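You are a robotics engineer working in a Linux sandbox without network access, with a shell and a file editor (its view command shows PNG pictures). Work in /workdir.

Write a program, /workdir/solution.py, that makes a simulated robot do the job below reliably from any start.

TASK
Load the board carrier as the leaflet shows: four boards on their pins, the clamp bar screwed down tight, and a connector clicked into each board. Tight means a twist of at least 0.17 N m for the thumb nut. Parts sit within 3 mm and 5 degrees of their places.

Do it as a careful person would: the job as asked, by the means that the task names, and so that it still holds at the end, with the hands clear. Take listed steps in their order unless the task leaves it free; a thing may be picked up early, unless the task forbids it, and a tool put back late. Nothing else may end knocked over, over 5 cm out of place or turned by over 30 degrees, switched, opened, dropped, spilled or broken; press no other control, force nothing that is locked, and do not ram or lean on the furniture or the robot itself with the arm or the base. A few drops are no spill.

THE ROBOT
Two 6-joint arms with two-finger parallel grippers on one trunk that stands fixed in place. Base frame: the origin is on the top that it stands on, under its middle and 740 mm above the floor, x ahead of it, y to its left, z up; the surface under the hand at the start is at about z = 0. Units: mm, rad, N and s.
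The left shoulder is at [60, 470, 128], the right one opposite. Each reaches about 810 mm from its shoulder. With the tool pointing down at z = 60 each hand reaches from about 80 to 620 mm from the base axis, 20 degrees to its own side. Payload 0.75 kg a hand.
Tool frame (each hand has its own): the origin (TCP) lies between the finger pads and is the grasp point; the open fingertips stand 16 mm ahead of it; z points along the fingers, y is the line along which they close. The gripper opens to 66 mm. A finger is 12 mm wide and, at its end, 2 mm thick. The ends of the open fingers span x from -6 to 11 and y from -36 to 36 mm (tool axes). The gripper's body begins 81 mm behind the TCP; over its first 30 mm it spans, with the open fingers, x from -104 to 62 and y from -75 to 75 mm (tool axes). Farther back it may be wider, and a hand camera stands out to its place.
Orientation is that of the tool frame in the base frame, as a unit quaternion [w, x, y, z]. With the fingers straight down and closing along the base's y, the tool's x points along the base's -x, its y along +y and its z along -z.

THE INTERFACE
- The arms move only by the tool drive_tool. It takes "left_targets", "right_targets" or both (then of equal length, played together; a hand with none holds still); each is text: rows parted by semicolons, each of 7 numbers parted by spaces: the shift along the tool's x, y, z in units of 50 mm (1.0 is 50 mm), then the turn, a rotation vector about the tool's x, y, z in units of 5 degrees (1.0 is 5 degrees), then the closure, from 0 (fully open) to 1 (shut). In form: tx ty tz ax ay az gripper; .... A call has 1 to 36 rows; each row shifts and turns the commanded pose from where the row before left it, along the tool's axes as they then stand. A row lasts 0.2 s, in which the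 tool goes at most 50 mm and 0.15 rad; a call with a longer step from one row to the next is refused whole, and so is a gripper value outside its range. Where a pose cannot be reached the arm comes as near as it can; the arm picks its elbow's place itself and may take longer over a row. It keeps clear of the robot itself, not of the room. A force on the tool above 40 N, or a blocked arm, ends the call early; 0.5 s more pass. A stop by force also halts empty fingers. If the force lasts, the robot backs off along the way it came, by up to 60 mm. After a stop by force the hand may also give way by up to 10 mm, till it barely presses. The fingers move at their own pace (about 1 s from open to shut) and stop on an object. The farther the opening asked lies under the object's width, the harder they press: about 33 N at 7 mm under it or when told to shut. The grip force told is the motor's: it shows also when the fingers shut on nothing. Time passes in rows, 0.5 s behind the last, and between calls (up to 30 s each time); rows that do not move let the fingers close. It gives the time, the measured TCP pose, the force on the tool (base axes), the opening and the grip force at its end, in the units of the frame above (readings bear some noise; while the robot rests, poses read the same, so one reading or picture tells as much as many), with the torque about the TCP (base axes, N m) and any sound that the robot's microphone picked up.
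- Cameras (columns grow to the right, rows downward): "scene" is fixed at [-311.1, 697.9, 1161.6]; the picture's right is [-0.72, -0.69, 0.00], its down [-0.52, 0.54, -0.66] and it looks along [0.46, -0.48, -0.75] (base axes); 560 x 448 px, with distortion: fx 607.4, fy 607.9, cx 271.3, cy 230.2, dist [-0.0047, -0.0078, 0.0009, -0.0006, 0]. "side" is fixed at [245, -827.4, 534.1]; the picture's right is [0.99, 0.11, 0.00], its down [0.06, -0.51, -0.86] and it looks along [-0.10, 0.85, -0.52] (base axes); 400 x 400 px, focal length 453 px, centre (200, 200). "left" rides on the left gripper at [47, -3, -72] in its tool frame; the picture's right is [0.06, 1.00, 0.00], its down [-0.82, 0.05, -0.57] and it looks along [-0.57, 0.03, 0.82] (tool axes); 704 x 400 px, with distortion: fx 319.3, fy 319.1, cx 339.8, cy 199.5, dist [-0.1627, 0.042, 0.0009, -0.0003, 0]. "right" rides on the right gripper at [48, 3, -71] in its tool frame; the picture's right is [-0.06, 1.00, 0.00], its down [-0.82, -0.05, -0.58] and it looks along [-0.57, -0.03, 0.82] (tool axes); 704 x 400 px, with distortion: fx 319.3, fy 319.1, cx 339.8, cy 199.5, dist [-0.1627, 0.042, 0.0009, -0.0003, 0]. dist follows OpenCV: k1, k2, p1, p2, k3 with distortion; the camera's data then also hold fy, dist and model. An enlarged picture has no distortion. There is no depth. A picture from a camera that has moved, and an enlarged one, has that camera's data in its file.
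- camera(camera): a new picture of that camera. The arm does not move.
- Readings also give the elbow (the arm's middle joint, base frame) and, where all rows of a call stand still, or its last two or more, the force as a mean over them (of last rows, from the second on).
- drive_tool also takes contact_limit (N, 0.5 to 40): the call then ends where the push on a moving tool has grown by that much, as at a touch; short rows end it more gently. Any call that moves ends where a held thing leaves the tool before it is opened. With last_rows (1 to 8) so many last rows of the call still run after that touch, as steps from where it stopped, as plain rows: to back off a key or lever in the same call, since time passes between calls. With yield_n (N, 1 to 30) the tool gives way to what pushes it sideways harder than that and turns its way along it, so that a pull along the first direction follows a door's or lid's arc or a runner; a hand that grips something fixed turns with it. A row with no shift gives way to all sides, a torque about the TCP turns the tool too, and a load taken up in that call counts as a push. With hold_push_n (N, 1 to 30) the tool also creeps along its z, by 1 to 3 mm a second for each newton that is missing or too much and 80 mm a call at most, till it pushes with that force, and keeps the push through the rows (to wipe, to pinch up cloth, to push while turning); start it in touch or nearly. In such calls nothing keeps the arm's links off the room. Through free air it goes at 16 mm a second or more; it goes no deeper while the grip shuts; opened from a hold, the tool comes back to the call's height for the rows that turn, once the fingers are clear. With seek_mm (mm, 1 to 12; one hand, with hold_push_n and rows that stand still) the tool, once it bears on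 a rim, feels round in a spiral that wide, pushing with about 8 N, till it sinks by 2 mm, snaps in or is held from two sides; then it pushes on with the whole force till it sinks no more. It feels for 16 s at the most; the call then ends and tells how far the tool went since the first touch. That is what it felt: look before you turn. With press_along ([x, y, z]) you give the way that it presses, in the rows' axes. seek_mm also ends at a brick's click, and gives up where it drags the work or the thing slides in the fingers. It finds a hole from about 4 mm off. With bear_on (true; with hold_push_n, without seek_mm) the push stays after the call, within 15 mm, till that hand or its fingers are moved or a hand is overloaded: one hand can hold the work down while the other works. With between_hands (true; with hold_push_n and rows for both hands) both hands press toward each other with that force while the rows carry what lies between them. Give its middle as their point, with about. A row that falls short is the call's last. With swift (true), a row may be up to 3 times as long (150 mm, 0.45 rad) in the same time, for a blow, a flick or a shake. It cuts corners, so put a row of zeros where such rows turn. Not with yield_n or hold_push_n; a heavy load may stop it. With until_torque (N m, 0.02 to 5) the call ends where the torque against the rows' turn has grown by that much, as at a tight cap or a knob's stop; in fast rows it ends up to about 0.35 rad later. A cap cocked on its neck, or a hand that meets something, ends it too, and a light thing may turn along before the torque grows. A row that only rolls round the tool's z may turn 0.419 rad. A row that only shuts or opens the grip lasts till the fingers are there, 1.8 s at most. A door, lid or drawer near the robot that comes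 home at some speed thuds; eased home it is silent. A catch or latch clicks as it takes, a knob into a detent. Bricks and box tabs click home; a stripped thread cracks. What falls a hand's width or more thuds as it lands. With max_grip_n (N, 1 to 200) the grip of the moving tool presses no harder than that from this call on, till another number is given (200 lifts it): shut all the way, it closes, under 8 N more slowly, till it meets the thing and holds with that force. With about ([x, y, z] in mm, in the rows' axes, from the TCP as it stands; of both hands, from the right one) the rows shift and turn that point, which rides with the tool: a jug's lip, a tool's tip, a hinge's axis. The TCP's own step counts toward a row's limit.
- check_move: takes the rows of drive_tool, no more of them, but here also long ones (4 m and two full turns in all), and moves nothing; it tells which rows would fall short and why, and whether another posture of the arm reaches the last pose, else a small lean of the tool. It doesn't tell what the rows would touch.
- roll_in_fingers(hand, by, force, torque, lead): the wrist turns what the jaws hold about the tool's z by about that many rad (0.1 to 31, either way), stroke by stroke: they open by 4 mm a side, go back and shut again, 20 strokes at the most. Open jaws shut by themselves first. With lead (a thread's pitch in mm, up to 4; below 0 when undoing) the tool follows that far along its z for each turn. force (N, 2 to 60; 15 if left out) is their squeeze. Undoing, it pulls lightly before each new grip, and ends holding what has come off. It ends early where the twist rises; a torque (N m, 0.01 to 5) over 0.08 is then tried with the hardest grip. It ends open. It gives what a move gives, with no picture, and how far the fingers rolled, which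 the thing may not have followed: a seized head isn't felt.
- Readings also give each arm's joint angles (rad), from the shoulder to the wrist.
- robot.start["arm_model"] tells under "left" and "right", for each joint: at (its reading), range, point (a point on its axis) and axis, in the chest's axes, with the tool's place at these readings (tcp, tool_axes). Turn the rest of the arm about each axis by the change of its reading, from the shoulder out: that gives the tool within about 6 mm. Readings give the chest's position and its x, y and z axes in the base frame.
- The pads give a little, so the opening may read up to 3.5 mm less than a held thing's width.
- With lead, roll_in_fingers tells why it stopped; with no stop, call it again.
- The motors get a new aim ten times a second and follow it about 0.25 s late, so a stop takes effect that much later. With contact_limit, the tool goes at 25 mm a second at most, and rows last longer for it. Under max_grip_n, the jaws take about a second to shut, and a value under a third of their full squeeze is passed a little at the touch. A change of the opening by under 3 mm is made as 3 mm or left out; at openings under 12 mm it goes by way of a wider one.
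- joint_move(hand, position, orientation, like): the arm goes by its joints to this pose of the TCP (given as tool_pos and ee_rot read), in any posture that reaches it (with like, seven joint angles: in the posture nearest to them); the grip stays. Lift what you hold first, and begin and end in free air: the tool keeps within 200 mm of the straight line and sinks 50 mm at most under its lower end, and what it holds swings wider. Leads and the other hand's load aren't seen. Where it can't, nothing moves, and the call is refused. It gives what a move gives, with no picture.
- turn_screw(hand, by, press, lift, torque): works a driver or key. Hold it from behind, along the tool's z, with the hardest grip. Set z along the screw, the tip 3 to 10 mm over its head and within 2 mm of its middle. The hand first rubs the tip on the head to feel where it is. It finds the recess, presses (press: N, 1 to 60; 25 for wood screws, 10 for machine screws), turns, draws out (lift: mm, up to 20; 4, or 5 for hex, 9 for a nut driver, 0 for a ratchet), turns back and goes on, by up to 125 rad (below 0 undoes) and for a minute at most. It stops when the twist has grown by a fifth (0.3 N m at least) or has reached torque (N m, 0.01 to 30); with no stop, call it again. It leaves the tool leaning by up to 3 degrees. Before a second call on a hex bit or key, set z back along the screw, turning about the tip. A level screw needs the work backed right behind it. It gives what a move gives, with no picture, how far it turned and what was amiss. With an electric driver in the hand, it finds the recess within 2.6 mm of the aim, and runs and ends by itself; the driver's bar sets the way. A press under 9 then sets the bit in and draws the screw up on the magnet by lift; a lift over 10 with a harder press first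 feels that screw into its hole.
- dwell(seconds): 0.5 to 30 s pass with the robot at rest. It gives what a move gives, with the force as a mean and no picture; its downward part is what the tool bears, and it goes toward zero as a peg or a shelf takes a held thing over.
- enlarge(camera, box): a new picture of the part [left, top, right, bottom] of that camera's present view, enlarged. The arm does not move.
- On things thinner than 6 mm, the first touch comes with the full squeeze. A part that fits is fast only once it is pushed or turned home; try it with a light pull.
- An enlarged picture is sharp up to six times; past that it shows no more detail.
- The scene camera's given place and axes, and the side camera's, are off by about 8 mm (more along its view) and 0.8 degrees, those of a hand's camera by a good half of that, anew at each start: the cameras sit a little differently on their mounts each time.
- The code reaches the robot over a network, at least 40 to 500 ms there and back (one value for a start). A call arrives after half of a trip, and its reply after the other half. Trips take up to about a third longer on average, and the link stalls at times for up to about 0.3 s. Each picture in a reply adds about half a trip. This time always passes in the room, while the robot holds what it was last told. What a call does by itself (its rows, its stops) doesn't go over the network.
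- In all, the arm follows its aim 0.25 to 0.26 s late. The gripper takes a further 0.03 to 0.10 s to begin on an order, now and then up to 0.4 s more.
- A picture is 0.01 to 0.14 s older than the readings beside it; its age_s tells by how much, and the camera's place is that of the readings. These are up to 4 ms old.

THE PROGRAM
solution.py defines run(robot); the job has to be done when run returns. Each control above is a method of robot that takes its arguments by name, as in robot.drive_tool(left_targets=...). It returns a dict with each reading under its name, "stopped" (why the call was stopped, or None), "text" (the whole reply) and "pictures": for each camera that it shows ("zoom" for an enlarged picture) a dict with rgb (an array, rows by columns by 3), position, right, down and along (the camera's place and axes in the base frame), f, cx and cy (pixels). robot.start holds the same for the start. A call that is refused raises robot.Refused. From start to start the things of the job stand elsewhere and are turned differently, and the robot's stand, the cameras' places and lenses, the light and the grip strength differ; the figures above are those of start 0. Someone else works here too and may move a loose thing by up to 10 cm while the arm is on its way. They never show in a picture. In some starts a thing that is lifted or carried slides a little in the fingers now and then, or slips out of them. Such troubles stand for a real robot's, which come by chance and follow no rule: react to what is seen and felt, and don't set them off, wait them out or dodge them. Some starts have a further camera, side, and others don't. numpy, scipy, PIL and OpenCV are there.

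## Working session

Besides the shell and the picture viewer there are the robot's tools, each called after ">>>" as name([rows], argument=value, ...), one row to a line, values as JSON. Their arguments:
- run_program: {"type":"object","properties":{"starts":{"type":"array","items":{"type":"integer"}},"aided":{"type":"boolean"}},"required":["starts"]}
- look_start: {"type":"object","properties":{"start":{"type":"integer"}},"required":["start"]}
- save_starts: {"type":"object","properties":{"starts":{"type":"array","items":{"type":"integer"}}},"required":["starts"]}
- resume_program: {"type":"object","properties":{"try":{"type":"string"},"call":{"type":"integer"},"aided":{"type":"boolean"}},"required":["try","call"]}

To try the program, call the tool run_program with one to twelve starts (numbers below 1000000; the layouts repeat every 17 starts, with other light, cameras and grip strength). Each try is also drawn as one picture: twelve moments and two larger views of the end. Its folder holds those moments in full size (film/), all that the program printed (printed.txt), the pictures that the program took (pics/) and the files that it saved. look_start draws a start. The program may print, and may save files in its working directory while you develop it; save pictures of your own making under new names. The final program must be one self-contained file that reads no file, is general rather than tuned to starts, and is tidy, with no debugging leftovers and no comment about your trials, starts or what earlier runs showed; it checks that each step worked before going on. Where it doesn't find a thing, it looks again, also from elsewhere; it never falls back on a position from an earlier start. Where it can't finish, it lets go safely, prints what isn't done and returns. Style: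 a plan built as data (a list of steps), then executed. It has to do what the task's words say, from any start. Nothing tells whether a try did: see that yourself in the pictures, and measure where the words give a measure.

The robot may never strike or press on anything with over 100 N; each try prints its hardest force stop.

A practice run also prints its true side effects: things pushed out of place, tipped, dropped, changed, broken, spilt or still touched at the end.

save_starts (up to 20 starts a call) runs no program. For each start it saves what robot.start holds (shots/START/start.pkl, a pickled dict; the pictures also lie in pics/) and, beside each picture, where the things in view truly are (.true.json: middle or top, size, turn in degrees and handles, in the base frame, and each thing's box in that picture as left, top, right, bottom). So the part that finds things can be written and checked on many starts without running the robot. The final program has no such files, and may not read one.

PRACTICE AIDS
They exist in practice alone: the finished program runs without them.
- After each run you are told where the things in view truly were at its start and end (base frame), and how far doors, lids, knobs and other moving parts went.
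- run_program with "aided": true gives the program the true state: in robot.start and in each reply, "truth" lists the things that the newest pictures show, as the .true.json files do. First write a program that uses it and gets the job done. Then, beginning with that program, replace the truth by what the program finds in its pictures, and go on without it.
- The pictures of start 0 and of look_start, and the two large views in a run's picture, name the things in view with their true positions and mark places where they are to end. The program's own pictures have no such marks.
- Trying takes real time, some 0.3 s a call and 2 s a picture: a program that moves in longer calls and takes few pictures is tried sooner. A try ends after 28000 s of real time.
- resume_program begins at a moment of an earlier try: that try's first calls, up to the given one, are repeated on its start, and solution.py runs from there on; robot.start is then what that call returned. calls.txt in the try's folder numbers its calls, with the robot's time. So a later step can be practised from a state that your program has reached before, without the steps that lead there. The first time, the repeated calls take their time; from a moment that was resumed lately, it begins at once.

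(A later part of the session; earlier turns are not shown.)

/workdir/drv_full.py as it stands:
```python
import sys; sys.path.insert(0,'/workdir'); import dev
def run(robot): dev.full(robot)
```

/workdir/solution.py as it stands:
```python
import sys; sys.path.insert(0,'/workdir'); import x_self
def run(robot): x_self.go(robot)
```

```bash
cd /workdir; cat src/h_map.py src/i_find.py src/j_plan.py
```

```text
# ---------------------------------------------------------------- a map of the bench, and patterns in it

CELL, MAP_X, MAP_Y = 2.0, (-20, 660), (-720, 720)


def map_points(cells, level=0.0):
    """Base-frame points of map cells given as (column, row)."""
    cells = np.asarray(cells, float)
    return np.stack([MAP_X[0] + CELL * cells[..., 1], MAP_Y[0] + CELL * cells[..., 0],
                     np.full(cells.shape[:-1], level)], -1)


def map_cells(points):
    return (np.asarray(points, float)[..., 1::-1] - [MAP_Y[0], MAP_X[0]]) / CELL


def ramp(values, zero, one):
    return np.clip((values - zero) / (one - zero), 0, 1).astype(np.float32)


def best_apart(rated, count, mm):
    """The best of some (score, pose) pairs that lie at least so far from each other."""
    kept = []
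    for score, T in sorted(rated, key=lambda item: -item[0]):
        if len(kept) < count and all(norm(apart(T, other)[:2]) > mm for _, other in kept):
            kept.append((score, T))
    return kept


class Map:
    """Pictures laid flat on a level over the bench, with colours taken against the bench's own blue.

    Glare hides dark and green things from some places only, so these count if any steep view shows them.
    """

    def __init__(self, views, level):
        points = map_points(np.dstack(np.meshgrid(*(np.arange((b - a) / CELL) for a, b in (MAP_Y, MAP_X)))), level)
        self.dark, self.green, self.pale, self.foreign, merit = np.zeros((5, *points.shape[:2]), np.float32)
        for view in views:
            coarse = view.shows(points[::3, ::3].reshape(-1, 3), 2.5).reshape(points[::3, ::3].shape[:2])
            shown = cv2.erode(coarse.astype(np.uint8), np.ones((3, 3), np.uint8)).repeat(3, 0).repeat(3, 1)
            shown = shown[:len(points), :points.shape[1]] > 0
            tint = np.log(view.sample(view.rgb, view.project(points)) + 10)
            bare = shown & (tint[..., 2] - tint[..., 0] > 0.15) & (tint[..., 2] > 4.2)
            if bare.sum() < 200:
                continue
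            red, green, blue = np.moveaxis(tint - np.median(tint[bare], 0), 2, 0)
            warm, dark = ramp(red - blue, 0.06, 0.22), ramp(green, -0.35, -0.8)
            distance = norm(points - view.eye, 2)
            steepness = shown * (view.eye[2] - level) / distance
            best = steepness / distance ** 2 > merit
            merit = np.maximum(merit, steepness / distance ** 2)
            self.pale[best], self.foreign[best] = (warm * (1 - dark))[best], np.maximum(warm, dark)[best]
            steep = ramp(steepness, 0.55, 0.7)
            self.dark = np.maximum(self.dark, steep * np.maximum(dark, warm * ramp(green, -0.05, -0.35)))
            self.green = np.maximum(self.green, steep * ramp(np.minimum(green - red + 0.3, green - blue), 0.1, 0.25)
                                    * ramp(green - (red + blue) / 2, 0.03, 0.12))
        self.shown = (merit > 0).astype(np.float32)

    def is_bare(self, place, mm):
        """Whether the bench showed bare all round a place."""
        (left, top), (right, bottom) = (map_cells(place + side * mm).astype(int) for side in (-1, 1))
        return np.maximum(self.foreign, 1 - self.shown)[top:bottom, left:right].mean() < 0.04

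    def matches(self, layer, rate, yaws, count, mm):
        """Poses where a pattern suits a layer best; rate judges it by the means over boxes in its own axes."""
        rated, stack = [], np.dstack([layer * self.shown, self.shown])
        for yaw in yaws:
            corners = apply(pose(yaw=-yaw), [[x, y, 0] for x in MAP_X for y in MAP_Y])
            frame = pose(yaw=yaw) @ pose(corners.min(0))
            origin, right, down = map_cells(apply(frame, CELL * np.array([[0, 0, 0], [1, 0, 0], [0, 1, 0]])))
            size = (np.ptp(corners, axis=0)[:2] / CELL).astype(int)
            flat = cv2.warpAffine(stack, np.c_[right - origin, down - origin, origin], size,
                                  flags=cv2.INTER_LINEAR | cv2.WARP_INVERSE_MAP)

            def mean(xs, ys, unseen=0.5):
                box = [max(1, round(np.ptp(span) / CELL)) for span in (xs, ys)]
                sums = cv2.blur(flat, box, borderType=cv2.BORDER_CONSTANT)
                means = (sums[..., 0] + 0.03 * unseen) / (sums[..., 1] + 0.03)
                return np.roll(means, [-round(np.mean(span) / CELL) for span in (ys, xs)], (0, 1))

            score = rate(mean) * (flat[..., 1] > 0.5)
            for _ in range(count):
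                row, column = np.unravel_index(score.argmax(), score.shape)
                rated.append((float(score[row, column]), frame @ pose((CELL * column, CELL * row, 0))))
                cv2.circle(score, (int(column), int(row)), int(mm / CELL), -1, -1)
        return best_apart(rated, count, mm)

    def carriers(self):
        """A dark frame with no dark round it."""
        def rate(mean):
            sides = [mean((-150, 150), s * np.array([34, 54])) - mean((-150, 150), s * np.array([58, 78]))
                     + mean(s * np.array([120, 148]), (-54, 54)) - mean(s * np.array([154, 178]), (-54, 54))
                     for s in (-1, 1)]
            return (sides[0] + sides[1] + np.minimum(*sides)) / 6
        return self.matches(self.dark, rate, range(0, 180, 5), 3, 80)

    def bars(self):
        """A long pale strip, paler than what lies on either side and beyond its ends."""
        def rate(mean):
            ends = sum(mean(s * np.array([115, 143]), (-6, 6)) - np.maximum.reduce(
                [mean(s * np.array([120, 146]), (11, 21)), mean(s * np.array([120, 146]), (-21, -11)),
                 mean(s * np.array([151, 165]), (-8, 8))]) for s in (-1, 1))
            return (ends + 3 * mean((-143, 143), (-6, 6)) - 3 * np.minimum(
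                mean((-143, 143), (24, 34)), mean((-143, 143), (-34, -24)))) / 5
        return self.matches(self.pale, rate, range(0, 180, 3), 3, 40)

    def leaflets(self):
        """The foot of a wide sheet, with bare bench before and beside it."""
        def rate(mean):
            foot = [mean((2, 24), span, 0.7) - mean((-20, -2), span, 0.2) for span in ((-205, -70), (-70, 70), (70, 205))]
            sides = sum(mean((4, 50), s * np.array([185, 208]), 0.7) - mean((4, 50), s * np.array([220, 245]), 0.2)
                        for s in (-1, 1))
            return (sum(foot) + sides + mean((20, 90), (-200, 200), 0.7)) / 6
        return self.matches(self.pale, rate, range(-24, 25, 2), 2, 380)

    def boards(self):
        """Green patches of a board's size."""
        def rate(mean):
            return 2 * mean((-26, 26), (-26, 26), 0) - 1.5 * mean((-38, 38), (-38, 38), 0)
        return self.matches(self.green, rate, (0, 30, 60), 7, 45)

    def small_parts(self):
        """Spots of a nut's or a connector's size, with mostly bare bench round them."""
        def rate(mean):
            around = np.sort([mean(s * np.array([19, 27]), (-10, 10), 0.3) for s in (-1, 1)]
                             + [mean((-10, 10), s * np.array([19, 27]), 0.3) for s in (-1, 1)], 0)
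            return mean((-8, 8), (-8, 8), 0) - 0.5 * around[2] - 0.3 * around[3] - 0.5 * around[1]
        return self.matches(self.foreign, rate, (0, 45), 20, 26)


# ---------------------------------------------------------------- finding the parts, and the arms' own errors

SURVEYS = (((170, 200, 0, 20), (215, 260, 0, 3), (265, 200, 0, -10), (310, 260, 0, -24), (230, 400, -90, 0)),
           ((240, 130, 60, 0), (300, 330, -150, 10), (300, 420, -30, -15), (190, 100, -50, -5)))


def survey(bench, round_number):
    """Pictures of the whole bench from high up, taken with shut fingers."""
    views = []
    for hand in bench.hands:
        side = np.sign(hand.linkage.base[1])
        hand.open_to(0)
        for x, y, yaw, pitch in SURVEYS[round_number % len(SURVEYS)]:
            try:
                bench.travel(hand, pointing((x, side * y, 320), side * yaw, pitch))
                views.append(hand.snap())
            except NoWay:
                continue
        hand.open_to(FULL_OPENING)
        bench.travel(hand, bench.rest(hand))
    return views


def level_pose(T, level=0.0):
    return pose((T[0, 3], T[1, 3], level), yaw_of(T))


def calibrate(bench, sightings):
    """Choose the joints' offsets so that all pictures show the carrier in one place, flat on the bench.

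    Gives how far each sighting then disagrees, in standard deviations.
    """
    def swing(point, mm, degrees):
        lever = np.block([[np.eye(3), np.cross(np.eye(3), point)], [np.zeros((3, 3)), np.eye(3)]])
        return lever @ np.diag(spread(mm, degrees) ** 2) @ lever.T

    measured = []
    for view, camera, (fit, _) in sightings:
        local = inverse(camera) @ fit.T
        noise = (np.linalg.inv(fit.information + np.eye(6) * 1e-3) + swing(inverse(local)[:3, 3], 0.7, 0.1)
                 + swing(25 * UP, 0.3, (0.6, 0.2, 0.1)))
        measured.append((view, local, np.linalg.inv(np.linalg.cholesky(noise))))

    def adopt(values):
        for hand, angles in zip(bench.hands, np.radians(values[:16]).reshape(2, 8)):
            hand.offsets, hand.skew = angles[:6], np.r_[angles[6:], 0]
        bench.carrier.put(pose((*values[16:18], 0), values[18]))

    def misfit(values):
        adopt(values)
        return np.concatenate([weight @ untwist(inverse(bench.carrier.T) @ view.hand.forward(view.angles)
                                                @ view.hand.mount @ local) for view, local, weight in measured]
                              + [values[:16] / np.tile([0.8, 0.8, 0.8, 3, 3, 3, 0.5, 0.5], 2)])

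    start = np.degrees([np.r_[hand.offsets, hand.skew[:2]] for hand in bench.hands]).ravel()
    best = least_squares(misfit, np.r_[start, bench.carrier.T[:2, 3], yaw_of(bench.carrier.T)], loss="soft_l1", f_scale=2)
    adopt(best.x)
    return np.abs(best.fun[:-16]).reshape(-1, 6).max(1)


def sight_carrier(bench, hand, swing, rough):
    """Look across the whole carrier and fit it both ways round; rough means that the hand's error is not known."""
    T = bench.carrier.T
    middle = apply(T, 25 * UP)
    slants = (32, 42, 22, 52) if swing else (22, 32, 42, 52)
    bench.visit(hand, bench.viewpoints(hand, middle, 360, hand.across(T) + swing, slants))
    view = hand.snap(bench.carrier.corners, 55 if rough else 20)
    yaws, heights = (range(-8, 9, 2), (0, -14, 14, -28, 28)) if rough else ((0, -2, 2, -4, 4), (0, -8, 8))
    fits = []
    for flip in (0, 180):
        guesses = [pose((view.eye - middle) * mm / 360) @ turned(T, flip + yaw) for yaw in yaws for mm in heights]
        fits.append(bench.sight(view, bench.carrier, guesses, spread(30, 4), 60 if rough else 25, 1.8, None))
    return view, view.camera, fits


def calibrate_hand(bench, hand, sightings):
    """Add sightings of the carrier until four by this hand agree; says whether enough of them did."""
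    def own():
        return sum(view.hand is hand for view, *_ in sightings)

    for attempt, swing in enumerate((0, 45, -45, 20, -20, 65, -65)):
        if own() == 4 or (attempt == 2 and not sightings):
            break
        try:
            view, camera, fits = sight_carrier(bench, hand, swing, own() == 0)
        except NoWay:
            continue
        if max(fit.found for fit in fits) > 0.5:
            sightings.append((view, camera, fits))
            if sum(fits[1].found - fits[0].found for *_, fits in sightings) > 0:
                bench.carrier.put(turned(bench.carrier.T, 180))
                for *_, fits in sightings:
                    fits.reverse()
            misfits = calibrate(bench, sightings)
            if misfits.max() > 4 and own() > 2:
                sightings.pop(misfits.argmax())
                calibrate(bench, sightings)
    return own() >= 3


def find_carrier(bench, views):
    """Find the carrier, and from it the error of both arms."""
    leads = [(score, T, hand) for hand in bench.hands
             for score, T in Map([view for view in views if view.hand is hand], 20).carriers()]
    for _, T, first in sorted(leads, key=lambda lead: -lead[0])[:3]:
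        bench.carrier.put(T)
        bench.things, sightings = [bench.carrier], []
        if all(calibrate_hand(bench, hand, sightings) for hand in (first, bench.other(first))):
            for view in views:
                view.hand.locate(view)
            return True
    bench.things = []
    return False


def follow_carrier(bench, views):
    """Find the carrier again, where it was or else where the pictures hint at it."""
    known = bench.carrier.T
    for T in [known] + [T for _, T in Map(views, 20).carriers()]:
        for hand in sorted(bench.hands, key=lambda hand: norm(T[:3, 3] - hand.linkage.base)):
            bench.carrier.put(level_pose(T))
            try:
                fit = max(sight_carrier(bench, hand, 0, True)[2], key=lambda fit: fit.found)
            except NoWay:
                continue
            if fit.found > 0.5:
                bench.carrier.put(level_pose(fit.T))
                return True
    bench.carrier.put(known)
    return False


def find_leaflets(bench, views):
    feet = [T for score, T in Map(views, 0).leaflets() if score > 0.68]
    if feet:
        bench.leaflets = sum((leaflet_bulk(222).moved(T) for T in feet), Shape())


def is_white(view, T):
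    """Whether a connector's top is white where its lead neither hides nor shades it; other plugs have the same shape."""
    pixels = view.project(apply(T, [[[x, y, 14] for x in range(-9, 10, 2) for y in (-4, -2, 2, 4)]]))
    colour = np.median(sorted(view.sample(view.rgb, pixels)[0], key=sum)[-12:], 0) + 5
    red, green, blue = np.log(colour / (np.median(view.rgb.reshape(-1, 3), 0) + 5))
    return 0.03 < red - blue < 0.65 and green > -0.15


def confirm(bench, hand, thing, fit):
    """Check a likely fit in an enlarged picture; gives the finer fit, or None if the part is not what lies there."""
    if fit.found < 0.7 * thing.kind.likeness:
        return None
    view = hand.snap(apply(fit.T, thing.kind.bulk.corners), 10)
    fit = bench.sight(view, thing, [fit.T], spread(1.5, (0.7, 0.7, 2)), 2, 0.5, keep=2)
    alike = fit.found > thing.kind.likeness and fit.length > thing.kind.outline
    return fit if alike and (thing.kind is not CONNECTOR or is_white(view, fit.T)) else None


def inspect(bench, lead, kinds):
    """Take a close look at a place; gives the part of one of the kinds that lies there, or None."""
    try:
        hand = bench.look_at(level_pose(lead), BAR in kinds)
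    except NoWay:
        return None
    things, reach = [Thing(kind, level_pose(lead, kind.level)) for kind in kinds], 35 if BOARD in kinds else 20
    view, rated = hand.snap(np.vstack([thing.corners for thing in things]), reach + 4), [(0, None)]
    for thing in things:
        yaws = {BAR: range(-4, 5), NUT: (0,)}.get(thing.kind, range(0, 360, 10))
        fit = bench.sight(view, thing, [turned(thing.T, yaw) for yaw in yaws], spread((reach, reach, 2), (0.7, 0.7, 8)),
                          reach, 0.8 if NUT in kinds else 1.2, keep=6)
        fit = confirm(bench, hand, thing, fit)
        if fit:
            thing.put(level_pose(fit.T, thing.kind.level))
            rated.append((fit.found, thing))
    return max(rated, key=lambda item: item[0])[1]


NEEDED = {BOARD: 4, BAR: 1, NUT: 2, CONNECTOR: 4}


def missing(bench):
    return [kind for kind, count in NEEDED.items() if sum(thing.kind is kind for thing in bench.things) < count]


def find_parts(bench, views):
    """Follow up what the pictures hint at until no part is missing."""
    low, high = Map(views, 12), Map(views, 22)
    bench.map = bench.map or low
    for kinds, leads, least in (((BOARD,), low.boards, 0.08), ((BAR,), high.bars, 0.6),
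                                ((NUT, CONNECTOR), low.small_parts, 0.5)):
        for score, lead in leads() if set(kinds) & set(missing(bench)) else ():
            if score > least and set(kinds) & set(missing(bench)) and bench.is_free(lead[:3, 3], 10):
                thing = inspect(bench, lead, kinds)
                if thing and thing.kind in missing(bench) and bench.is_free(thing.T[:3, 3], 4):
                    bench.things.append(thing)


def take_stock(bench):
    """Find the carrier and, afresh, all parts that are not on it; what one round of pictures misses, the next may show."""
    bench.things = [thing for thing in bench.things if thing is bench.carrier or thing.parent or thing.askew]
    bench.map = None
    for round_number in range(len(SURVEYS)):
        views = survey(bench, round_number)
        if bench.map is None:
            if not (follow_carrier if bench.things else find_carrier)(bench, views):
                continue
            find_leaflets(bench, views)
        find_parts(bench, views)
        if not missing(bench):
            break
    if bench.map is None:
        raise Setback("the carrier was not found")
    print('missing', [kind.name for kind in missing(bench)])  # DEV


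# ---------------------------------------------------------------- choosing a hand and a hold

class Seat:
    """Where a part is to go: a pose on another part, or on the bench."""

    def __init__(self, parent, local, upright=False):
        self.parent, self.local, self.upright = parent, local, upright

    @property
    def T(self):
        return self.local if self.parent is None else self.parent.T @ self.local


class Hold:
    """The tool's pose in a part's frame, and the width between the pads."""

    def __init__(self, grip, flip, lean):
        point, axis, self.width, depth = grip
        self.local, self.lean = pointing((0, 0, 0), flip + 90 * (axis == 0), lean), lean
        self.local[:3, 3] = point - depth * self.local[:3, 2]
        self.key = grip, flip, lean


class Move:
    """One way to carry a part to a seat: which hand, how it holds, and how the part is turned at either end."""

    def __init__(self, price, hand, hold, pick_turn, seat_turn):
        self.price, self.hand, self.hold, self.pick_turn, self.seat_turn = price, hand, hold, pick_turn, seat_turn


def widest_opening(bench, room, T, width):
    """The opening round a part that leaves the most to spare on both sides of the fingers, and that margin."""
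    options = []
    for spare in (8, 5, 3):
        opening = min(width + 2 * spare, FULL_OPENING)
        options.append((min((opening - width) / 2, room.gap(bench.gripper(opening)[1], T, spare)), opening))
        if options[-1][0] >= spare:
            break
    return max(options)[::-1]


def strain(bench, hand, room, T, width):
    """How awkward it is for a hand to hold a part at this tool pose; infinite where it cannot."""
    angles = hand.solve(T, 0.4)
    lowest = apply(T, bench.gripper(width)[0].corners)[:, 2].min()
    if angles is None or hand.solve(raised(T, 45), 0.25) is None or lowest < 1:
        return np.inf
    margin = widest_opening(bench, room, T, width)[1]
    if margin < 1.2 or room.gap(bench.gripper(width)[1], raised(T, 35), 3) < 3:
        return np.inf
    stretch = max(0.0, 0.95 - (angles[2] - hand.linkage.crook))
    return 6 * stretch ** 2 + 2 * max(0.0, 1 - margin / 4) + 3 * max(0.0, abs(angles[5]) - 2.5) + max(0.0, 0.7 - angles[4])


def moves(bench, thing, start, seat):
    """The ways to carry a part from a pose to a seat, the best first; a hold that has failed counts as worse."""
    kind, room, found = thing.kind, bench.room([thing]), []
    for hand, (index, grip), flip in itertools.product(bench.hands, enumerate(kind.grips), (0, 180)):
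        for lean in (0,) if seat.upright else (0, 12, -12, 24, -24) + (36, -36) * (kind.level == 0):
            hold = Hold(grip, flip, lean)
            price = 0.05 * abs(lean) + 0.3 * index + 0.2 * (flip > 0) + 0.25 * bench.mishaps[hand, hold.key] ** 2
            if (found and price > min(move.price for move in found) + 1) or (flip and 180 in kind.turns):
                continue
            ends = []
            for T in (seat.T, start):
                ends.append(min((strain(bench, hand, room, T @ pose(yaw=turn) @ hold.local, hold.width), turn)
                                for turn in kind.turns))
                if ends[-1][0] == np.inf:
                    break
            else:
                found.append(Move(price + ends[0][0] + ends[1][0], hand, hold, ends[1][1], ends[0][1]))
    return sorted(found, key=lambda move: move.price)


def occupant(bench, kind, seat):
    """The part of that kind that sits in a seat, or None."""
    return next((thing for thing in bench.things if thing.kind is kind and thing.parent is seat.parent
                 and not thing.askew and norm(apart(thing.T, seat.T)[:2]) < 15), None)


def stopovers(bench, thing, seat):
    """Sets of places to leave a part for another hold, the handiest first: free pads for a board, else bare bench."""
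    if thing.kind is BOARD:
        pads = [Seat(bench.carrier, pose((x, 0, PAD_TOP))) for x in PADS]
        taken = [seat] + [other for other in bench.things if other.kind is BOARD and (other is not thing or not thing.askew)]
        return [[pad for pad in pads if all(norm(apart(pad.T, other.T)[:2]) > 45 for other in taken)]]
    places = [np.array([x, y, 0.0]) for x in range(110, 400, 20) for y in range(-160, 161, 20)]
    places.sort(key=lambda place: max(norm(place - hand.linkage.base) for hand in bench.hands))
    places = best_apart([(-k, pose(place)) for k, place in enumerate(places)
                         if bench.map.is_bare(place, 28) and bench.is_free(place, 45)], 5, 50)
    yaws = [yaw_of(seat.T)] + [yaw_of(thing.T) + turn for turn in (0, 60, -60, 120, -120)]
    return [[Seat(None, turned(T, yaw)) for _, T in places] for yaw in yaws]


def detours(bench, thing, seat):
    """The ways to a seat by a stopover, each as its price, the part, the stopover and the move that leads there."""
    for stops in stopovers(bench, thing, seat):
        found = []
        for stop in stops:
            first = moves(bench, thing, thing.T, stop)
            second = first and moves(bench, thing, stop.T, seat)
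            if second:
                found.append((3 + first[0].price + second[0].price, thing, stop, first[0]))
        if found:
            return found
    return []


def next_leg(bench, kind, seat):
    """The part to take for a seat, the seat that it goes to next, and the move that takes it there."""
    spares = sorted((thing for thing in bench.things if thing.kind is kind and not thing.fitted),
                    key=lambda thing: norm(apart(thing.T, seat.T)[:2]))
    spares = [thing for thing in spares if thing.askew] or spares
    if not spares:
        raise Setback(f"no {kind.name} was found")
    options = [(move.price + 0.4 * rank, thing, seat, move) for rank, thing in enumerate(spares)
               for move in moves(bench, thing, thing.T, seat)[:1]]
    for thing in spares:
        if all(option[0] > 4.5 for option in options):
            options += detours(bench, thing, seat)
    if not options:
        raise NoWay(f"neither hand can take a {kind.name} to its place")
    return min(options, key=lambda option: option[0])[1:]
```

```bash
cd /workdir; cat src/k_skills.py src/l_nuts.py src/z_run.py
```

```text
# ---------------------------------------------------------------- looking at parts

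def seen(fit, thing, least=0.35):
    if fit.found < least or fit.length < 0.3 * min(thing.kind.outline, 500):
        raise Setback(f"the {thing.kind.name} is not seen where it should be")
    return fit.T


def see_resting(bench, view, thing, reach, least=0.35):
    """Bring the pose of a part that is not in a hand up to date from a picture."""
    yaws = (0,) if reach < 4 or thing.kind in (NUT, BAR, CARRIER) else (0, -4, 4)
    T = thing.T if thing.askew else level_pose(thing.T, 0 if thing.kind is CARRIER else thing.T[2, 3])
    guesses = [raised(turned(T, yaw), mm) for yaw in yaws for mm in (0, -2, 2)]
    lean = 4 if thing.askew else 0.4
    fit = bench.sight(view, thing, guesses, spread((reach, reach, 2.5), (lean, lean, 3)), reach, 0.6 if reach >= 4 else 0.3)
    if abs(apart(T, fit.T)[2]) > 8:
        raise Setback(f"the {thing.kind.name} is not seen at the height where it should be")
    thing.put(seen(fit, thing, least), thing.parent)


def see_held(bench, view, thing, loosely):
    """Find how a part sits in the fingers; it may have slid, or swung about the line between the pads."""
    T = view.tool @ thing.local
    swings = ((0, -2, 2, -4, 4) if thing.kind is BAR else (0, -5, 5, -10, 10)) if loosely else (0,)
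    pivot = view.tool @ pose((0, 0, 10))
    guesses = [pivot @ pose(turn=spin([0, np.radians(swing), 0])) @ inverse(pivot) @ T for swing in swings]
    doubt = spread((2, 0.7, 2), (1.5, 4, 2)) * (1 if loosely else 0.5)
    across = thing.local[:3, :3].T ** 2
    doubt = np.sqrt(np.r_[across @ doubt[:3] ** 2, across @ doubt[3:] ** 2])
    fit = bench.sight(view, thing, guesses, doubt, 5 if loosely else 2, 0.4 if loosely else 0.3, None)
    thing.local = inverse(view.tool) @ seen(fit, thing)


def see_seat(bench, view, seat, reach):
    """Measure the carrier and then, for a socket, its board within the play of the pins."""
    if seat.parent:
        see_resting(bench, view, bench.carrier, reach)
        if seat.parent.kind is BOARD:
            board = seat.parent
            fit = bench.sight(view, board, [board.T], spread((0.3, 0.3, 0.1), (0.1, 0.1, 0.5)), 0.5, 0.3, keep=1)
            if fit.found > 0.5 and norm(apart(board.T, fit.T)[:3]) < 0.8:
                board.put(fit.T, bench.carrier)


def find_again(bench, thing):
    """Look for a part near and under where it was last, at any lean; if it is not there, it is struck off."""
    last, top = thing.T, thing.T[2, 3]
    yaws = {BAR: range(-6, 7, 2), NUT: (0,)}.get(thing.kind, range(-20, 21, 10))
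    guesses = [level_pose(turned(last, yaw), level) for yaw in yaws for level in np.arange(top + 5, -3, -6)]
    on_carrier = np.all(np.abs(apply(inverse(bench.carrier.T), last[:3, 3])[:2]) < (160, 65))
    for swing in (0, 45, -45):
        hand = bench.look_at(level_pose(last, top / 2), thing.kind is BAR, swing)
        view = hand.snap(np.vstack([apply(T, thing.kind.bulk.corners) for T in guesses]), 30)
        if on_carrier:
            with contextlib.suppress(Setback):
                see_resting(bench, view, bench.carrier, 12)
        fit = confirm(bench, hand, thing, bench.sight(view, thing, guesses, spread((25, 25, 6), (5, 5, 8)), 25, 1.0, keep=10))
        if fit and all(norm(apart(other.T, fit.T)[:2]) > 12 for other in bench.things
                       if other.kind is thing.kind and other is not thing):
            thing.put(fit.T, bench.carrier if on_carrier else None)
            return True
    bench.things.remove(thing)
    return False


def seat_surroundings(thing, seat):
    if thing.kind is BAR and seat.parent:
        return np.vstack([thing.corners, seat.parent.corners])
    wide = {BOARD: 50, CONNECTOR: 36}.get(thing.kind, 40)
    return np.vstack([thing.corners, apply(seat.T, block((-wide, wide), (-wide, wide), (-3, 0)))])


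def is_holding(hand, width):
    return hand.closure == 1 and width - 4.5 < hand.opening < width + 2


def check_grip(hand, thing, width):
    if not is_holding(hand, width):
        raise Setback(f"the {thing.kind.name} is not in the {hand.name} hand")


def look_at_seat(bench, thing, seat, move, loosely, reach=3):
    """Measure a held part and its seat in one picture."""
    check_grip(move.hand, thing, move.hold.width)
    view = move.hand.snap(seat_surroundings(thing, seat), 4)
    see_held(bench, view, thing, loosely)
    see_seat(bench, view, seat, reach)


def lengthwise(T, eye, point):
    """What share of a line of sight runs along a pose's x."""
    return abs((point - eye) @ T[:3, 0]) / norm(point - eye)


def post_lookout(bench, hand):
    """Bring the free hand to where its camera looks across an end of the carrier; gives that end, or None."""
    T = bench.carrier.T
    end = min((apply(T, (x, y, STUD_TOP)) for x, y in STUDS), key=lambda end: norm(end - hand.linkage.base))
    goals = [goal for distance in (230, 300)
             for goal in bench.viewpoints(hand, end, distance, hand.across(pose(end, yaw_of(T))), (42, 30, 52, 18), True)]
    goals.sort(key=lambda goal: round(lengthwise(T, (goal @ hand.mount)[:3, 3], end) / 0.15))
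    with contextlib.suppress(NoWay):
        bench.visit(hand, goals, True)
        return end
    return None


def look_across_bar(bench, bar, lookout, end):
    """The hand's own camera looks along the bar and judges that way badly; the other one counts as far as it looks across."""
    carrier = bench.carrier
    view = lookout.snap(end + block((-70, 70), (-70, 70), (-60, 10)))
    own, holder, shift = carrier.T, bar.parent, 0.0
    bar.put(bar.T, carrier)
    with contextlib.suppress(Setback):
        see_resting(bench, view, carrier, 9)
        fit = bench.sight(view, bar, [bar.T], spread((5, 0.4, 1.5), (1, 0.7, 0.2)), 7, 0.4)
        shift = apply(inverse(bar.T), seen(fit, bar)[:3, 3])[0]
    print('      lookout shift', round(shift, 2), round(lengthwise(own, view.eye, end), 2))  # DEV
    shift /= 1.15 + 12 * lengthwise(own, view.eye, end) ** 2
    carrier.put(own)
    bar.put(bar.T @ pose((shift, 0, 0)), holder)


# ---------------------------------------------------------------- picking up and putting down

def pick(bench, thing, move):
    hand, hold = move.hand, move.hold

    def goal():
        return thing.T @ pose(yaw=move.pick_turn) @ hold.local

    opening, margin = widest_opening(bench, bench.room([thing]), goal(), hold.width)
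    hand.open_to(max(opening, 40))
    bench.travel(hand, raised(goal(), 45))
    view = hand.snap(thing.corners, 14)
    if thing.parent:
        see_resting(bench, view, bench.carrier, 12)
    see_resting(bench, view, thing, 3 if thing.parent and not thing.askew else 12, 0.42)
    hand.open_to(opening)
    hand.glide(raised(goal(), 20), 2, 3)
    see_resting(bench, hand.snap(thing.corners, 4), thing, 3)
    if not hand.glide(goal(), np.clip(0.4 * margin, 0.8, 1.2), 1.2):
        raise Setback(f"the {hand.name} hand did not get round the {thing.kind.name}")
    hand.open_to(0)
    check_grip(hand, thing, hold.width)
    origin, caught = thing.T @ pose(yaw=move.pick_turn), thing.kind.entry if thing.parent else 0
    move.origin, thing.move, thing.askew = Seat(None, origin), move, False
    thing.put(origin, hand)
    hand.draw_up(caught)
    hand.rise(35)
    check_grip(hand, thing, hold.width)


def height_over(thing, seat):
    return thing.T[2, 3] - seat.T[2, 3]


def hover(thing, seat, height):
    """The tool pose that holds a part so far above where it meets its seat."""
    return raised(seat.T, thing.kind.entry * bool(seat.parent) + height) @ inverse(thing.local)


def lower(hand, thing, seat):
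    """Let a part down in short steps, keeping it over its seat, till it bears on something."""
    hand.step_to(raised(seat.T, height_over(thing, seat) - 2) @ inverse(thing.local), 0)
    pushed = 0.0
    while pushed < 16 and (pushed < 2 or hand.push < 6.5) and height_over(thing, seat) > -4:
        height = height_over(thing, seat)
        step = 2.5 if height > thing.kind.entry - 2 or thing.kind is NUT else np.clip(0.7 * height + 1, 2, 7)
        hand.shift(np.r_[apart(thing.T, seat.T)[:2] * (0.4 if pushed < 1 else 0), -step], 1.3)
        sunk = height - height_over(thing, seat)
        pushed = pushed + step - sunk if sunk < 0.4 * step else 0.0
        tell(hand, f'lower {step:.1f}', thing, seat)  # DEV


def feel_in(hand, thing, seat):
    """Let a part down and, where it stands on a rim, feel for the way in; the bar may have to find each stud."""
    lower(hand, thing, seat)
    for attempt in range(0 if seat.parent is None else 5 if thing.kind is BAR else 1):
        height = height_over(thing, seat)
        tell(hand, 'stands', thing, seat)  # DEV
        if height < thing.kind.lodged or (attempt > 1 and height > thing.kind.entry - 3):
            return
        hand.seek()
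        tell(hand, 'sought', thing, seat)  # DEV


def lodge(bench, thing, seat, move):
    """Carry a held part to its seat and let it down; after a miss, lift it, look again and try afresh."""
    hand, kind, lookout = move.hand, thing.kind, bench.other(move.hand)
    bench.travel(hand, hover(thing, seat, 21 + kind.sag))
    look_at_seat(bench, thing, seat, move, True, 12)
    end = post_lookout(bench, lookout) if kind is BAR and seat.parent else None
    for _ in range(5):
        hand.glide(hover(thing, seat, 10), 1.5, 3)
        look_at_seat(bench, thing, seat, move, False)
        if end is not None:
            look_across_bar(bench, thing, lookout, end)
        if kind is BAR and ERR: thing.local = thing.local @ ERR.pop(0)  # DEV
        hand.glide(hover(thing, seat, 4 if kind is BAR else 2.5), 0.9 if seat.parent else 3, 1.5,
                   apply(thing.local, kind.bulk.corners), 7)
        tell(hand, 'lined', thing, seat)  # DEV
        feel_in(hand, thing, seat)
        if seat.parent and kind is not BAR:
            look_at_seat(bench, thing, seat, move, True)
            tell(hand, 'looked', thing, seat)  # DEV
        if seat.parent is None or height_over(thing, seat) < kind.lodged:
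            return
        hand.draw_up(kind.entry + 2 - height_over(thing, seat))
        hand.rise(10 + kind.sag / 2)
        look_at_seat(bench, thing, seat, move, True)
    raise Setback(f"the {kind.name} does not go into its place")


def click_in(hand):
    """Push a connector on till it is heard to go home."""
    for newtons in (20, 25, 30):
        if not hand.clicks:
            hand.press(newtons)
            tell(hand, f'press {newtons}')  # DEV
    if not hand.clicks:
        raise Setback("the connector did not click")


def start_thread(hand):
    """Give a nut a first turn on its stud, as far as the wrist has room."""
    hand.ease()
    hand.roll(np.clip(WRIST_RANGE - hand.wound, 0, 1.6))


def let_go(bench, thing, seat, move):
    hand = move.hand
    hand.ease()
    hand.open_to(widest_opening(bench, bench.room([thing]), hand.T, move.hold.width)[0])
    thing.put(raised(seat.T, height_over(thing, seat)) if thing.kind is NUT and seat.parent else seat.T, seat.parent)
    hand.rise(38)


def sits_in(bench, view, thing, seat, reach):
    """Whether a picture shows a part in its seat; along the bar it cannot judge finely, nor does it need to."""
    try:
        see_seat(bench, view, seat, reach)
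        see_resting(bench, view, thing, 4 if seat.parent else 8)
    except Setback:
        return False
    along, across, height = apply(inverse(seat.T), thing.T[:3, 3])
    tell(view.hand, 'seated', thing, seat)  # DEV
    return not seat.parent or (abs(along) < (8 if thing.kind is BAR else 1.5) and abs(across) < 1.5
                               and height < thing.kind.lodged)


def check_seated(bench, thing, seat, hand):
    """Look at a part that was let go, in doubt also from elsewhere; if it is not in its seat it counts as askew."""
    left = thing.local
    for swing in (None, 0, 50):
        hand = hand if swing is None else bench.look_at(seat.T, thing.kind is BAR, swing)
        if sits_in(bench, hand.snap(seat_surroundings(thing, seat), 4), thing, seat, 4 if swing is None else 12):
            if seat.parent:
                thing.put(raised(seat.T, height_over(thing, seat) * (thing.kind is NUT)), seat.parent)
            return
        thing.local = left
    thing.askew = True
    raise Setback(f"the {thing.kind.name} does not sit in its place")


def carry(bench, thing, stop, move, final):
    """Take a part to a seat, see it in and let it go."""
    hand, target = move.hand, Seat(stop.parent, stop.local @ pose(yaw=move.seat_turn))
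    pick(bench, thing, move)
    hand.clicks = 0
    lodge(bench, thing, target, move)
    if final and thing.kind is CONNECTOR:
        click_in(hand)
    if final and thing.kind is NUT:
        start_thread(hand)
    let_go(bench, thing, target, move)
    check_seated(bench, thing, target, hand)


def install(bench, kind, seat):
    """Bring a part of that kind into its seat, by way of the other hand if need be."""
    for _ in range(4):
        if occupant(bench, kind, seat):
            occupant(bench, kind, seat).fitted = True
            return
        thing, stop, move = next_leg(bench, kind, seat)
        print('==', kind.name, move.hand.name, move.hold.width, move.hold.lean, round(move.price, 1), stop is seat, bench.robot.n)  # DEV
        try:
            carry(bench, thing, stop, move, stop is seat)
        except Setback:
            bench.mishaps[move.hand, move.hold.key] += 1
            thing.askew |= kind is BOARD and thing.parent is bench.carrier
            raise
    raise Setback(f"the {kind.name} did not get to its place")


# ---------------------------------------------------------------- screwing a nut down

TIGHT, WELL_TIGHT, WRIST_FRICTION = 0.17, 0.25, 0.03
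PITCH, NUT_HOME, NUT_WIDTH, NUT_GRIP_HEIGHT = 1.0, SPACER_TOP + 8, 24, 20.5


def stroke_room(bench, hand, place):
    """The widest sweep of an upright tool over a place: the yaw at which it starts, and its length in rad."""
    angles = hand.solve(pointing(place, hand.bearing(place)), 0.4)
    if angles is None:
        return 0.0, 0.0
    margins = (Bulk(bench.robot_bulk), 3), (Bulk(bench.leaflets), 12)
    yaws = hand.bearing(place) + np.degrees(hand.linkage.sense * angles[5] - WRIST_RANGE * np.linspace(-1, 1, 27))
    free = [all(room.gap(bench.gripper(36)[1], pointing(place, yaw), mm) >= mm for room, mm in margins) for yaw in yaws]
    runs = [[yaw for yaw, _ in run] for ok, run in itertools.groupby(zip(yaws, free), lambda pair: pair[1]) if ok]
    best = max(runs, key=len, default=[0.0])
    return best[0], np.radians(best[0] - best[-1])


def see_nut(bench, hand, nut, seat):
    """Measure the carrier and how high a nut stands on its stud."""
    view = hand.snap(seat_surroundings(nut, seat), 4)
    see_resting(bench, view, bench.carrier, 12)
    guesses = [raised(seat.T, mm) for mm in (-1.5, 1, 3.5, 6)]
    fit = bench.sight(view, nut, guesses, spread((0.5, 0.5, 3), 0.5), 1.5, 0.3)
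    nut.put(raised(seat.T, apart(seat.T, seen(fit, nut))[2]), bench.carrier)


def reach_nut(bench, nut, seat):
    """Put open fingers round a nut on its stud; gives the hand and the angles between which its wrist may turn."""
    place = apply(nut.T, NUT_GRIP_HEIGHT * UP)
    options = [(hand, *stroke_room(bench, hand, place)) for hand in bench.hands]
    options = [option for option in options if option[2] > 0.7]
    if not options:
        raise NoWay("neither hand has room to turn the nut")
    hand, yaw, sweep = max(options, key=lambda option: option[2] - norm(place - option[0].linkage.base) / 50)
    hand.open_to(44)
    bench.travel(hand, pointing(place + 35 * UP, yaw))
    see_nut(bench, hand, nut, seat)
    hand.open_to(36)
    hand.glide(pointing(apply(nut.T, NUT_GRIP_HEIGHT * UP), yaw), 1.2)
    hand.step_to(hand.T, 0)
    return hand, hand.wound, hand.wound + sweep


def take_nut(hand, nut, start, off_centre):
    """Roll the open fingers back, centre them and shut them; the pads' middle lies a little along the tool's x."""
    if hand.closure == 1:
        hand.ease()
        hand.open_to(36)
        hand.roll(start - hand.wound)
        hand.renew_aim()
    upright = pointing((0, 0, 0), attitude(hand.T)[1])[:3, :3]
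    for _ in range(6):
        miss = apply(nut.T, 9 * UP) - apply(hand.T, (off_centre, 0, NUT_GRIP_HEIGHT - 9))
        miss[2] *= not -3 < miss[2] < 1.5 + nut.T[2, 3] - NUT_HOME
        if norm(miss) < 1.2:
            break
        if norm(miss) > 10:
            raise Setback("the fingers are off the nut")
        hand.step_to(pose(hand.T[:3, 3] + miss, turn=upright))
    tell(hand, f'take {miss}')  # DEV
    hand.open_to(0)
    check_grip(hand, nut, NUT_WIDTH)


def leave_nut(bench, hand, nut, seat):
    hand.roll(-0.04)
    hand.ease()
    hand.open_to(40)
    hand.rise(35)
    see_nut(bench, hand, nut, seat)


def stroke(bench, hand, nut, angle, step=0.41):
    """Turn a held nut while it runs freely; says whether it met resistance."""
    sunk = hand.roll(angle, step, until_torque=0.12) / 2 / np.pi * PITCH
    nut.put(raised(nut.T, -min(sunk, max(0.0, nut.T[2, 3] - NUT_HOME))), bench.carrier)
    tell(hand, f'stroke {sunk:.2f} {nut.T[2, 3]:.1f} {truenut(bench, nut)}')  # DEV
    return bool(hand.reply["stopped"]) or hand.torque > 0.14


def run_down(bench, seat):
    """Run a nut down till it is just over the bar; one that is tightened alone would lift the bar's other end."""
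    nut = occupant(bench, NUT, seat)
    hand, start, end = reach_nut(bench, nut, seat)
    while height_over(nut, seat) > 0.6:
        take_nut(hand, nut, start, 0.5)
        if stroke(bench, hand, nut, min(end - start, (height_over(nut, seat) - 0.3) / PITCH * 2 * np.pi)):
            break
    leave_nut(bench, hand, nut, seat)
    tell(hand, f'nut at {nut.T[2, 3]:.1f}')  # DEV
    if height_over(nut, seat) > 2.5:
        raise Setback("the nut does not run down its stud")


def nip_up(hand):
    """Turn a held nut on in short rolls, unless the pads begin to slide off it; gives the highest twist that held."""
    gripped, twists = hand.T, [0.0, 0.0]
    while len(twists) < 11 and min(twists[-2:]) < WELL_TIGHT and norm(apart(gripped, hand.T)[:2]) < 2:
        hand.roll(0.15)
        twists.append(hand.torque - WRIST_FRICTION)
        tell(hand, f'nip {twists[-1]:.2f}')  # DEV
    return max(map(min, twists, twists[1:]))


def tighten(bench, seat):
    """Turn a nut on till the twist is well over what is asked, or as high as the pads hold on several grips."""
    nut = occupant(bench, NUT, seat)
    hand, start, end = reach_nut(bench, nut, seat)
    reached, resists = [0.0], False
    for _ in range(14):
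        take_nut(hand, nut, start, 2.0 if resists else 0.5)
        if resists:
            reached.append(nip_up(hand))
            resists = reached[-1] > 0.08
        else:
            resists = stroke(bench, hand, nut, end - start, 0.16)
        if max(reached) >= WELL_TIGHT or sum(twist >= TIGHT for twist in reached) == 4:
            break
    leave_nut(bench, hand, nut, seat)
    tell(hand, f'nut at {nut.T[2, 3]:.1f} twist {np.round(reached, 2)}')  # DEV
    if max(reached) < TIGHT or height_over(nut, seat) > 2:
        raise Setback("the nut is not screwed down tight")


# ---------------------------------------------------------------- the plan

def get_ready(bench):
    park(bench)
    for hand in bench.hands:
        hand.find_mount([hand.plain, hand.snap()])


def park(bench):
    for hand in sorted(bench.hands, key=lambda hand: abs(hand.T[1, 3])):
        bench.travel(hand, bench.rest(hand))


def plug_in(bench, pad):
    install(bench, CONNECTOR, Seat(occupant(bench, BOARD, pad), pose(SOCKET)))


def loading_plan(bench):
    """The leaflet's steps as (title, action, arguments). Near pads stay free longest, as places to hand a board over."""
    boards = [thing.T[:3, 3] for thing in bench.things if thing.kind is BOARD] or [np.zeros(3)]
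    pads = sorted(((number, Seat(bench.carrier, pose((x, 0, PAD_TOP)))) for number, x in enumerate(PADS, 1)),
                  key=lambda pad: -norm(pad[1].T[:3, 3] - np.mean(boards, 0)))
    studs = [(number, Seat(bench.carrier, pose((x, y, BAR_LEVEL + 10)), True)) for number, (x, y) in enumerate(STUDS, 1)]
    plan = [(f"board {number} on its pins", install, BOARD, pad) for number, pad in pads]
    plan += [("clamp bar on the studs", install, BAR, Seat(bench.carrier, pose((0, STUDS[0][1], BAR_LEVEL))))]
    for number, stud in studs:
        plan += [(f"thumb nut {number} on its stud", install, NUT, stud), (f"thumb nut {number} run down", run_down, stud)]
    plan += [(f"thumb nut {number} tight", tighten, stud) for number, stud in studs[::-1]]
    plan += [(f"connector clicked into board {number}", plug_in, pad) for number, pad in pads]
    return plan + [("hands clear", park)]


def free_hand(bench, hand):
    """Leave a hand empty and above the work; a part that it still holds goes back where it was taken from."""
    thing = bench.load(hand)
    hand.ease()
    if thing and is_holding(hand, thing.move.hold.width):
        hand.rise(35)
        lodge(bench, thing, thing.move.origin, thing.move)
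        let_go(bench, thing, thing.move.origin, thing.move)
        return
    if thing:
        thing.put(level_pose(thing.T, min(thing.T[2, 3], STUD_TOP)))
        thing.askew = True
    if hand.T[2, 3] < 130:
        hand.open_to(min(hand.opening + 12, FULL_OPENING))
        hand.rise(40)


def recover(bench):
    """Free the hands, then look for what has slipped; if that does not explain the setback, look at everything."""
    for hand in bench.hands:
        free_hand(bench, hand)
    found = [find_again(bench, thing) for thing in list(bench.things) if thing.askew]
    if not found or missing(bench):
        take_stock(bench)


def carry_out(bench, plan, prepare_retry):
    """Work through a plan, with a few tries at each step; gives the titles of the steps that are not done."""
    for index, (title, action, *arguments) in enumerate(plan):
        for attempt in range(6):
            try:
                if attempt:
                    prepare_retry(bench)
                ck(bench.robot, title, bench, plan[index:])  # DEV
                action(bench, *arguments)
                print(f"done: {title}")
                break
            except (Setback, bench.robot.Refused) as setback:
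                print(f"setback at '{title}': {setback}")
                trouble(bench)  # DEV
        else:
            return [step[0] for step in plan[index:]]
    return []


def give_up(bench):
    """Let go of everything as gently as may be, and take the hands away."""
    for hand in bench.hands:
        try:
            free_hand(bench, hand)
        except (Setback, bench.robot.Refused):
            hand.shift(-max(hand.T[2, 3] - 15, 1) * UP, contact_limit=6)
            hand.open_to(min(hand.opening + 12, FULL_OPENING))
            hand.rise(60)
    park(bench)


def run(robot):
    bench = Bench(robot)
    undone = carry_out(bench, [("cameras checked", get_ready), ("carrier and parts found", take_stock)], park)
    plan = loading_plan(bench)
    undone = undone + [step[0] for step in plan] if undone else carry_out(bench, plan, recover)
    if undone:
        try:
            give_up(bench)
        except (Setback, robot.Refused) as setback:
            print(f"setback while letting go: {setback}")
        print("NOT DONE: " + "; ".join(undone))
```

```bash
cd /workdir; cp drv_full.py solution.py
```

```text
(no output)
```

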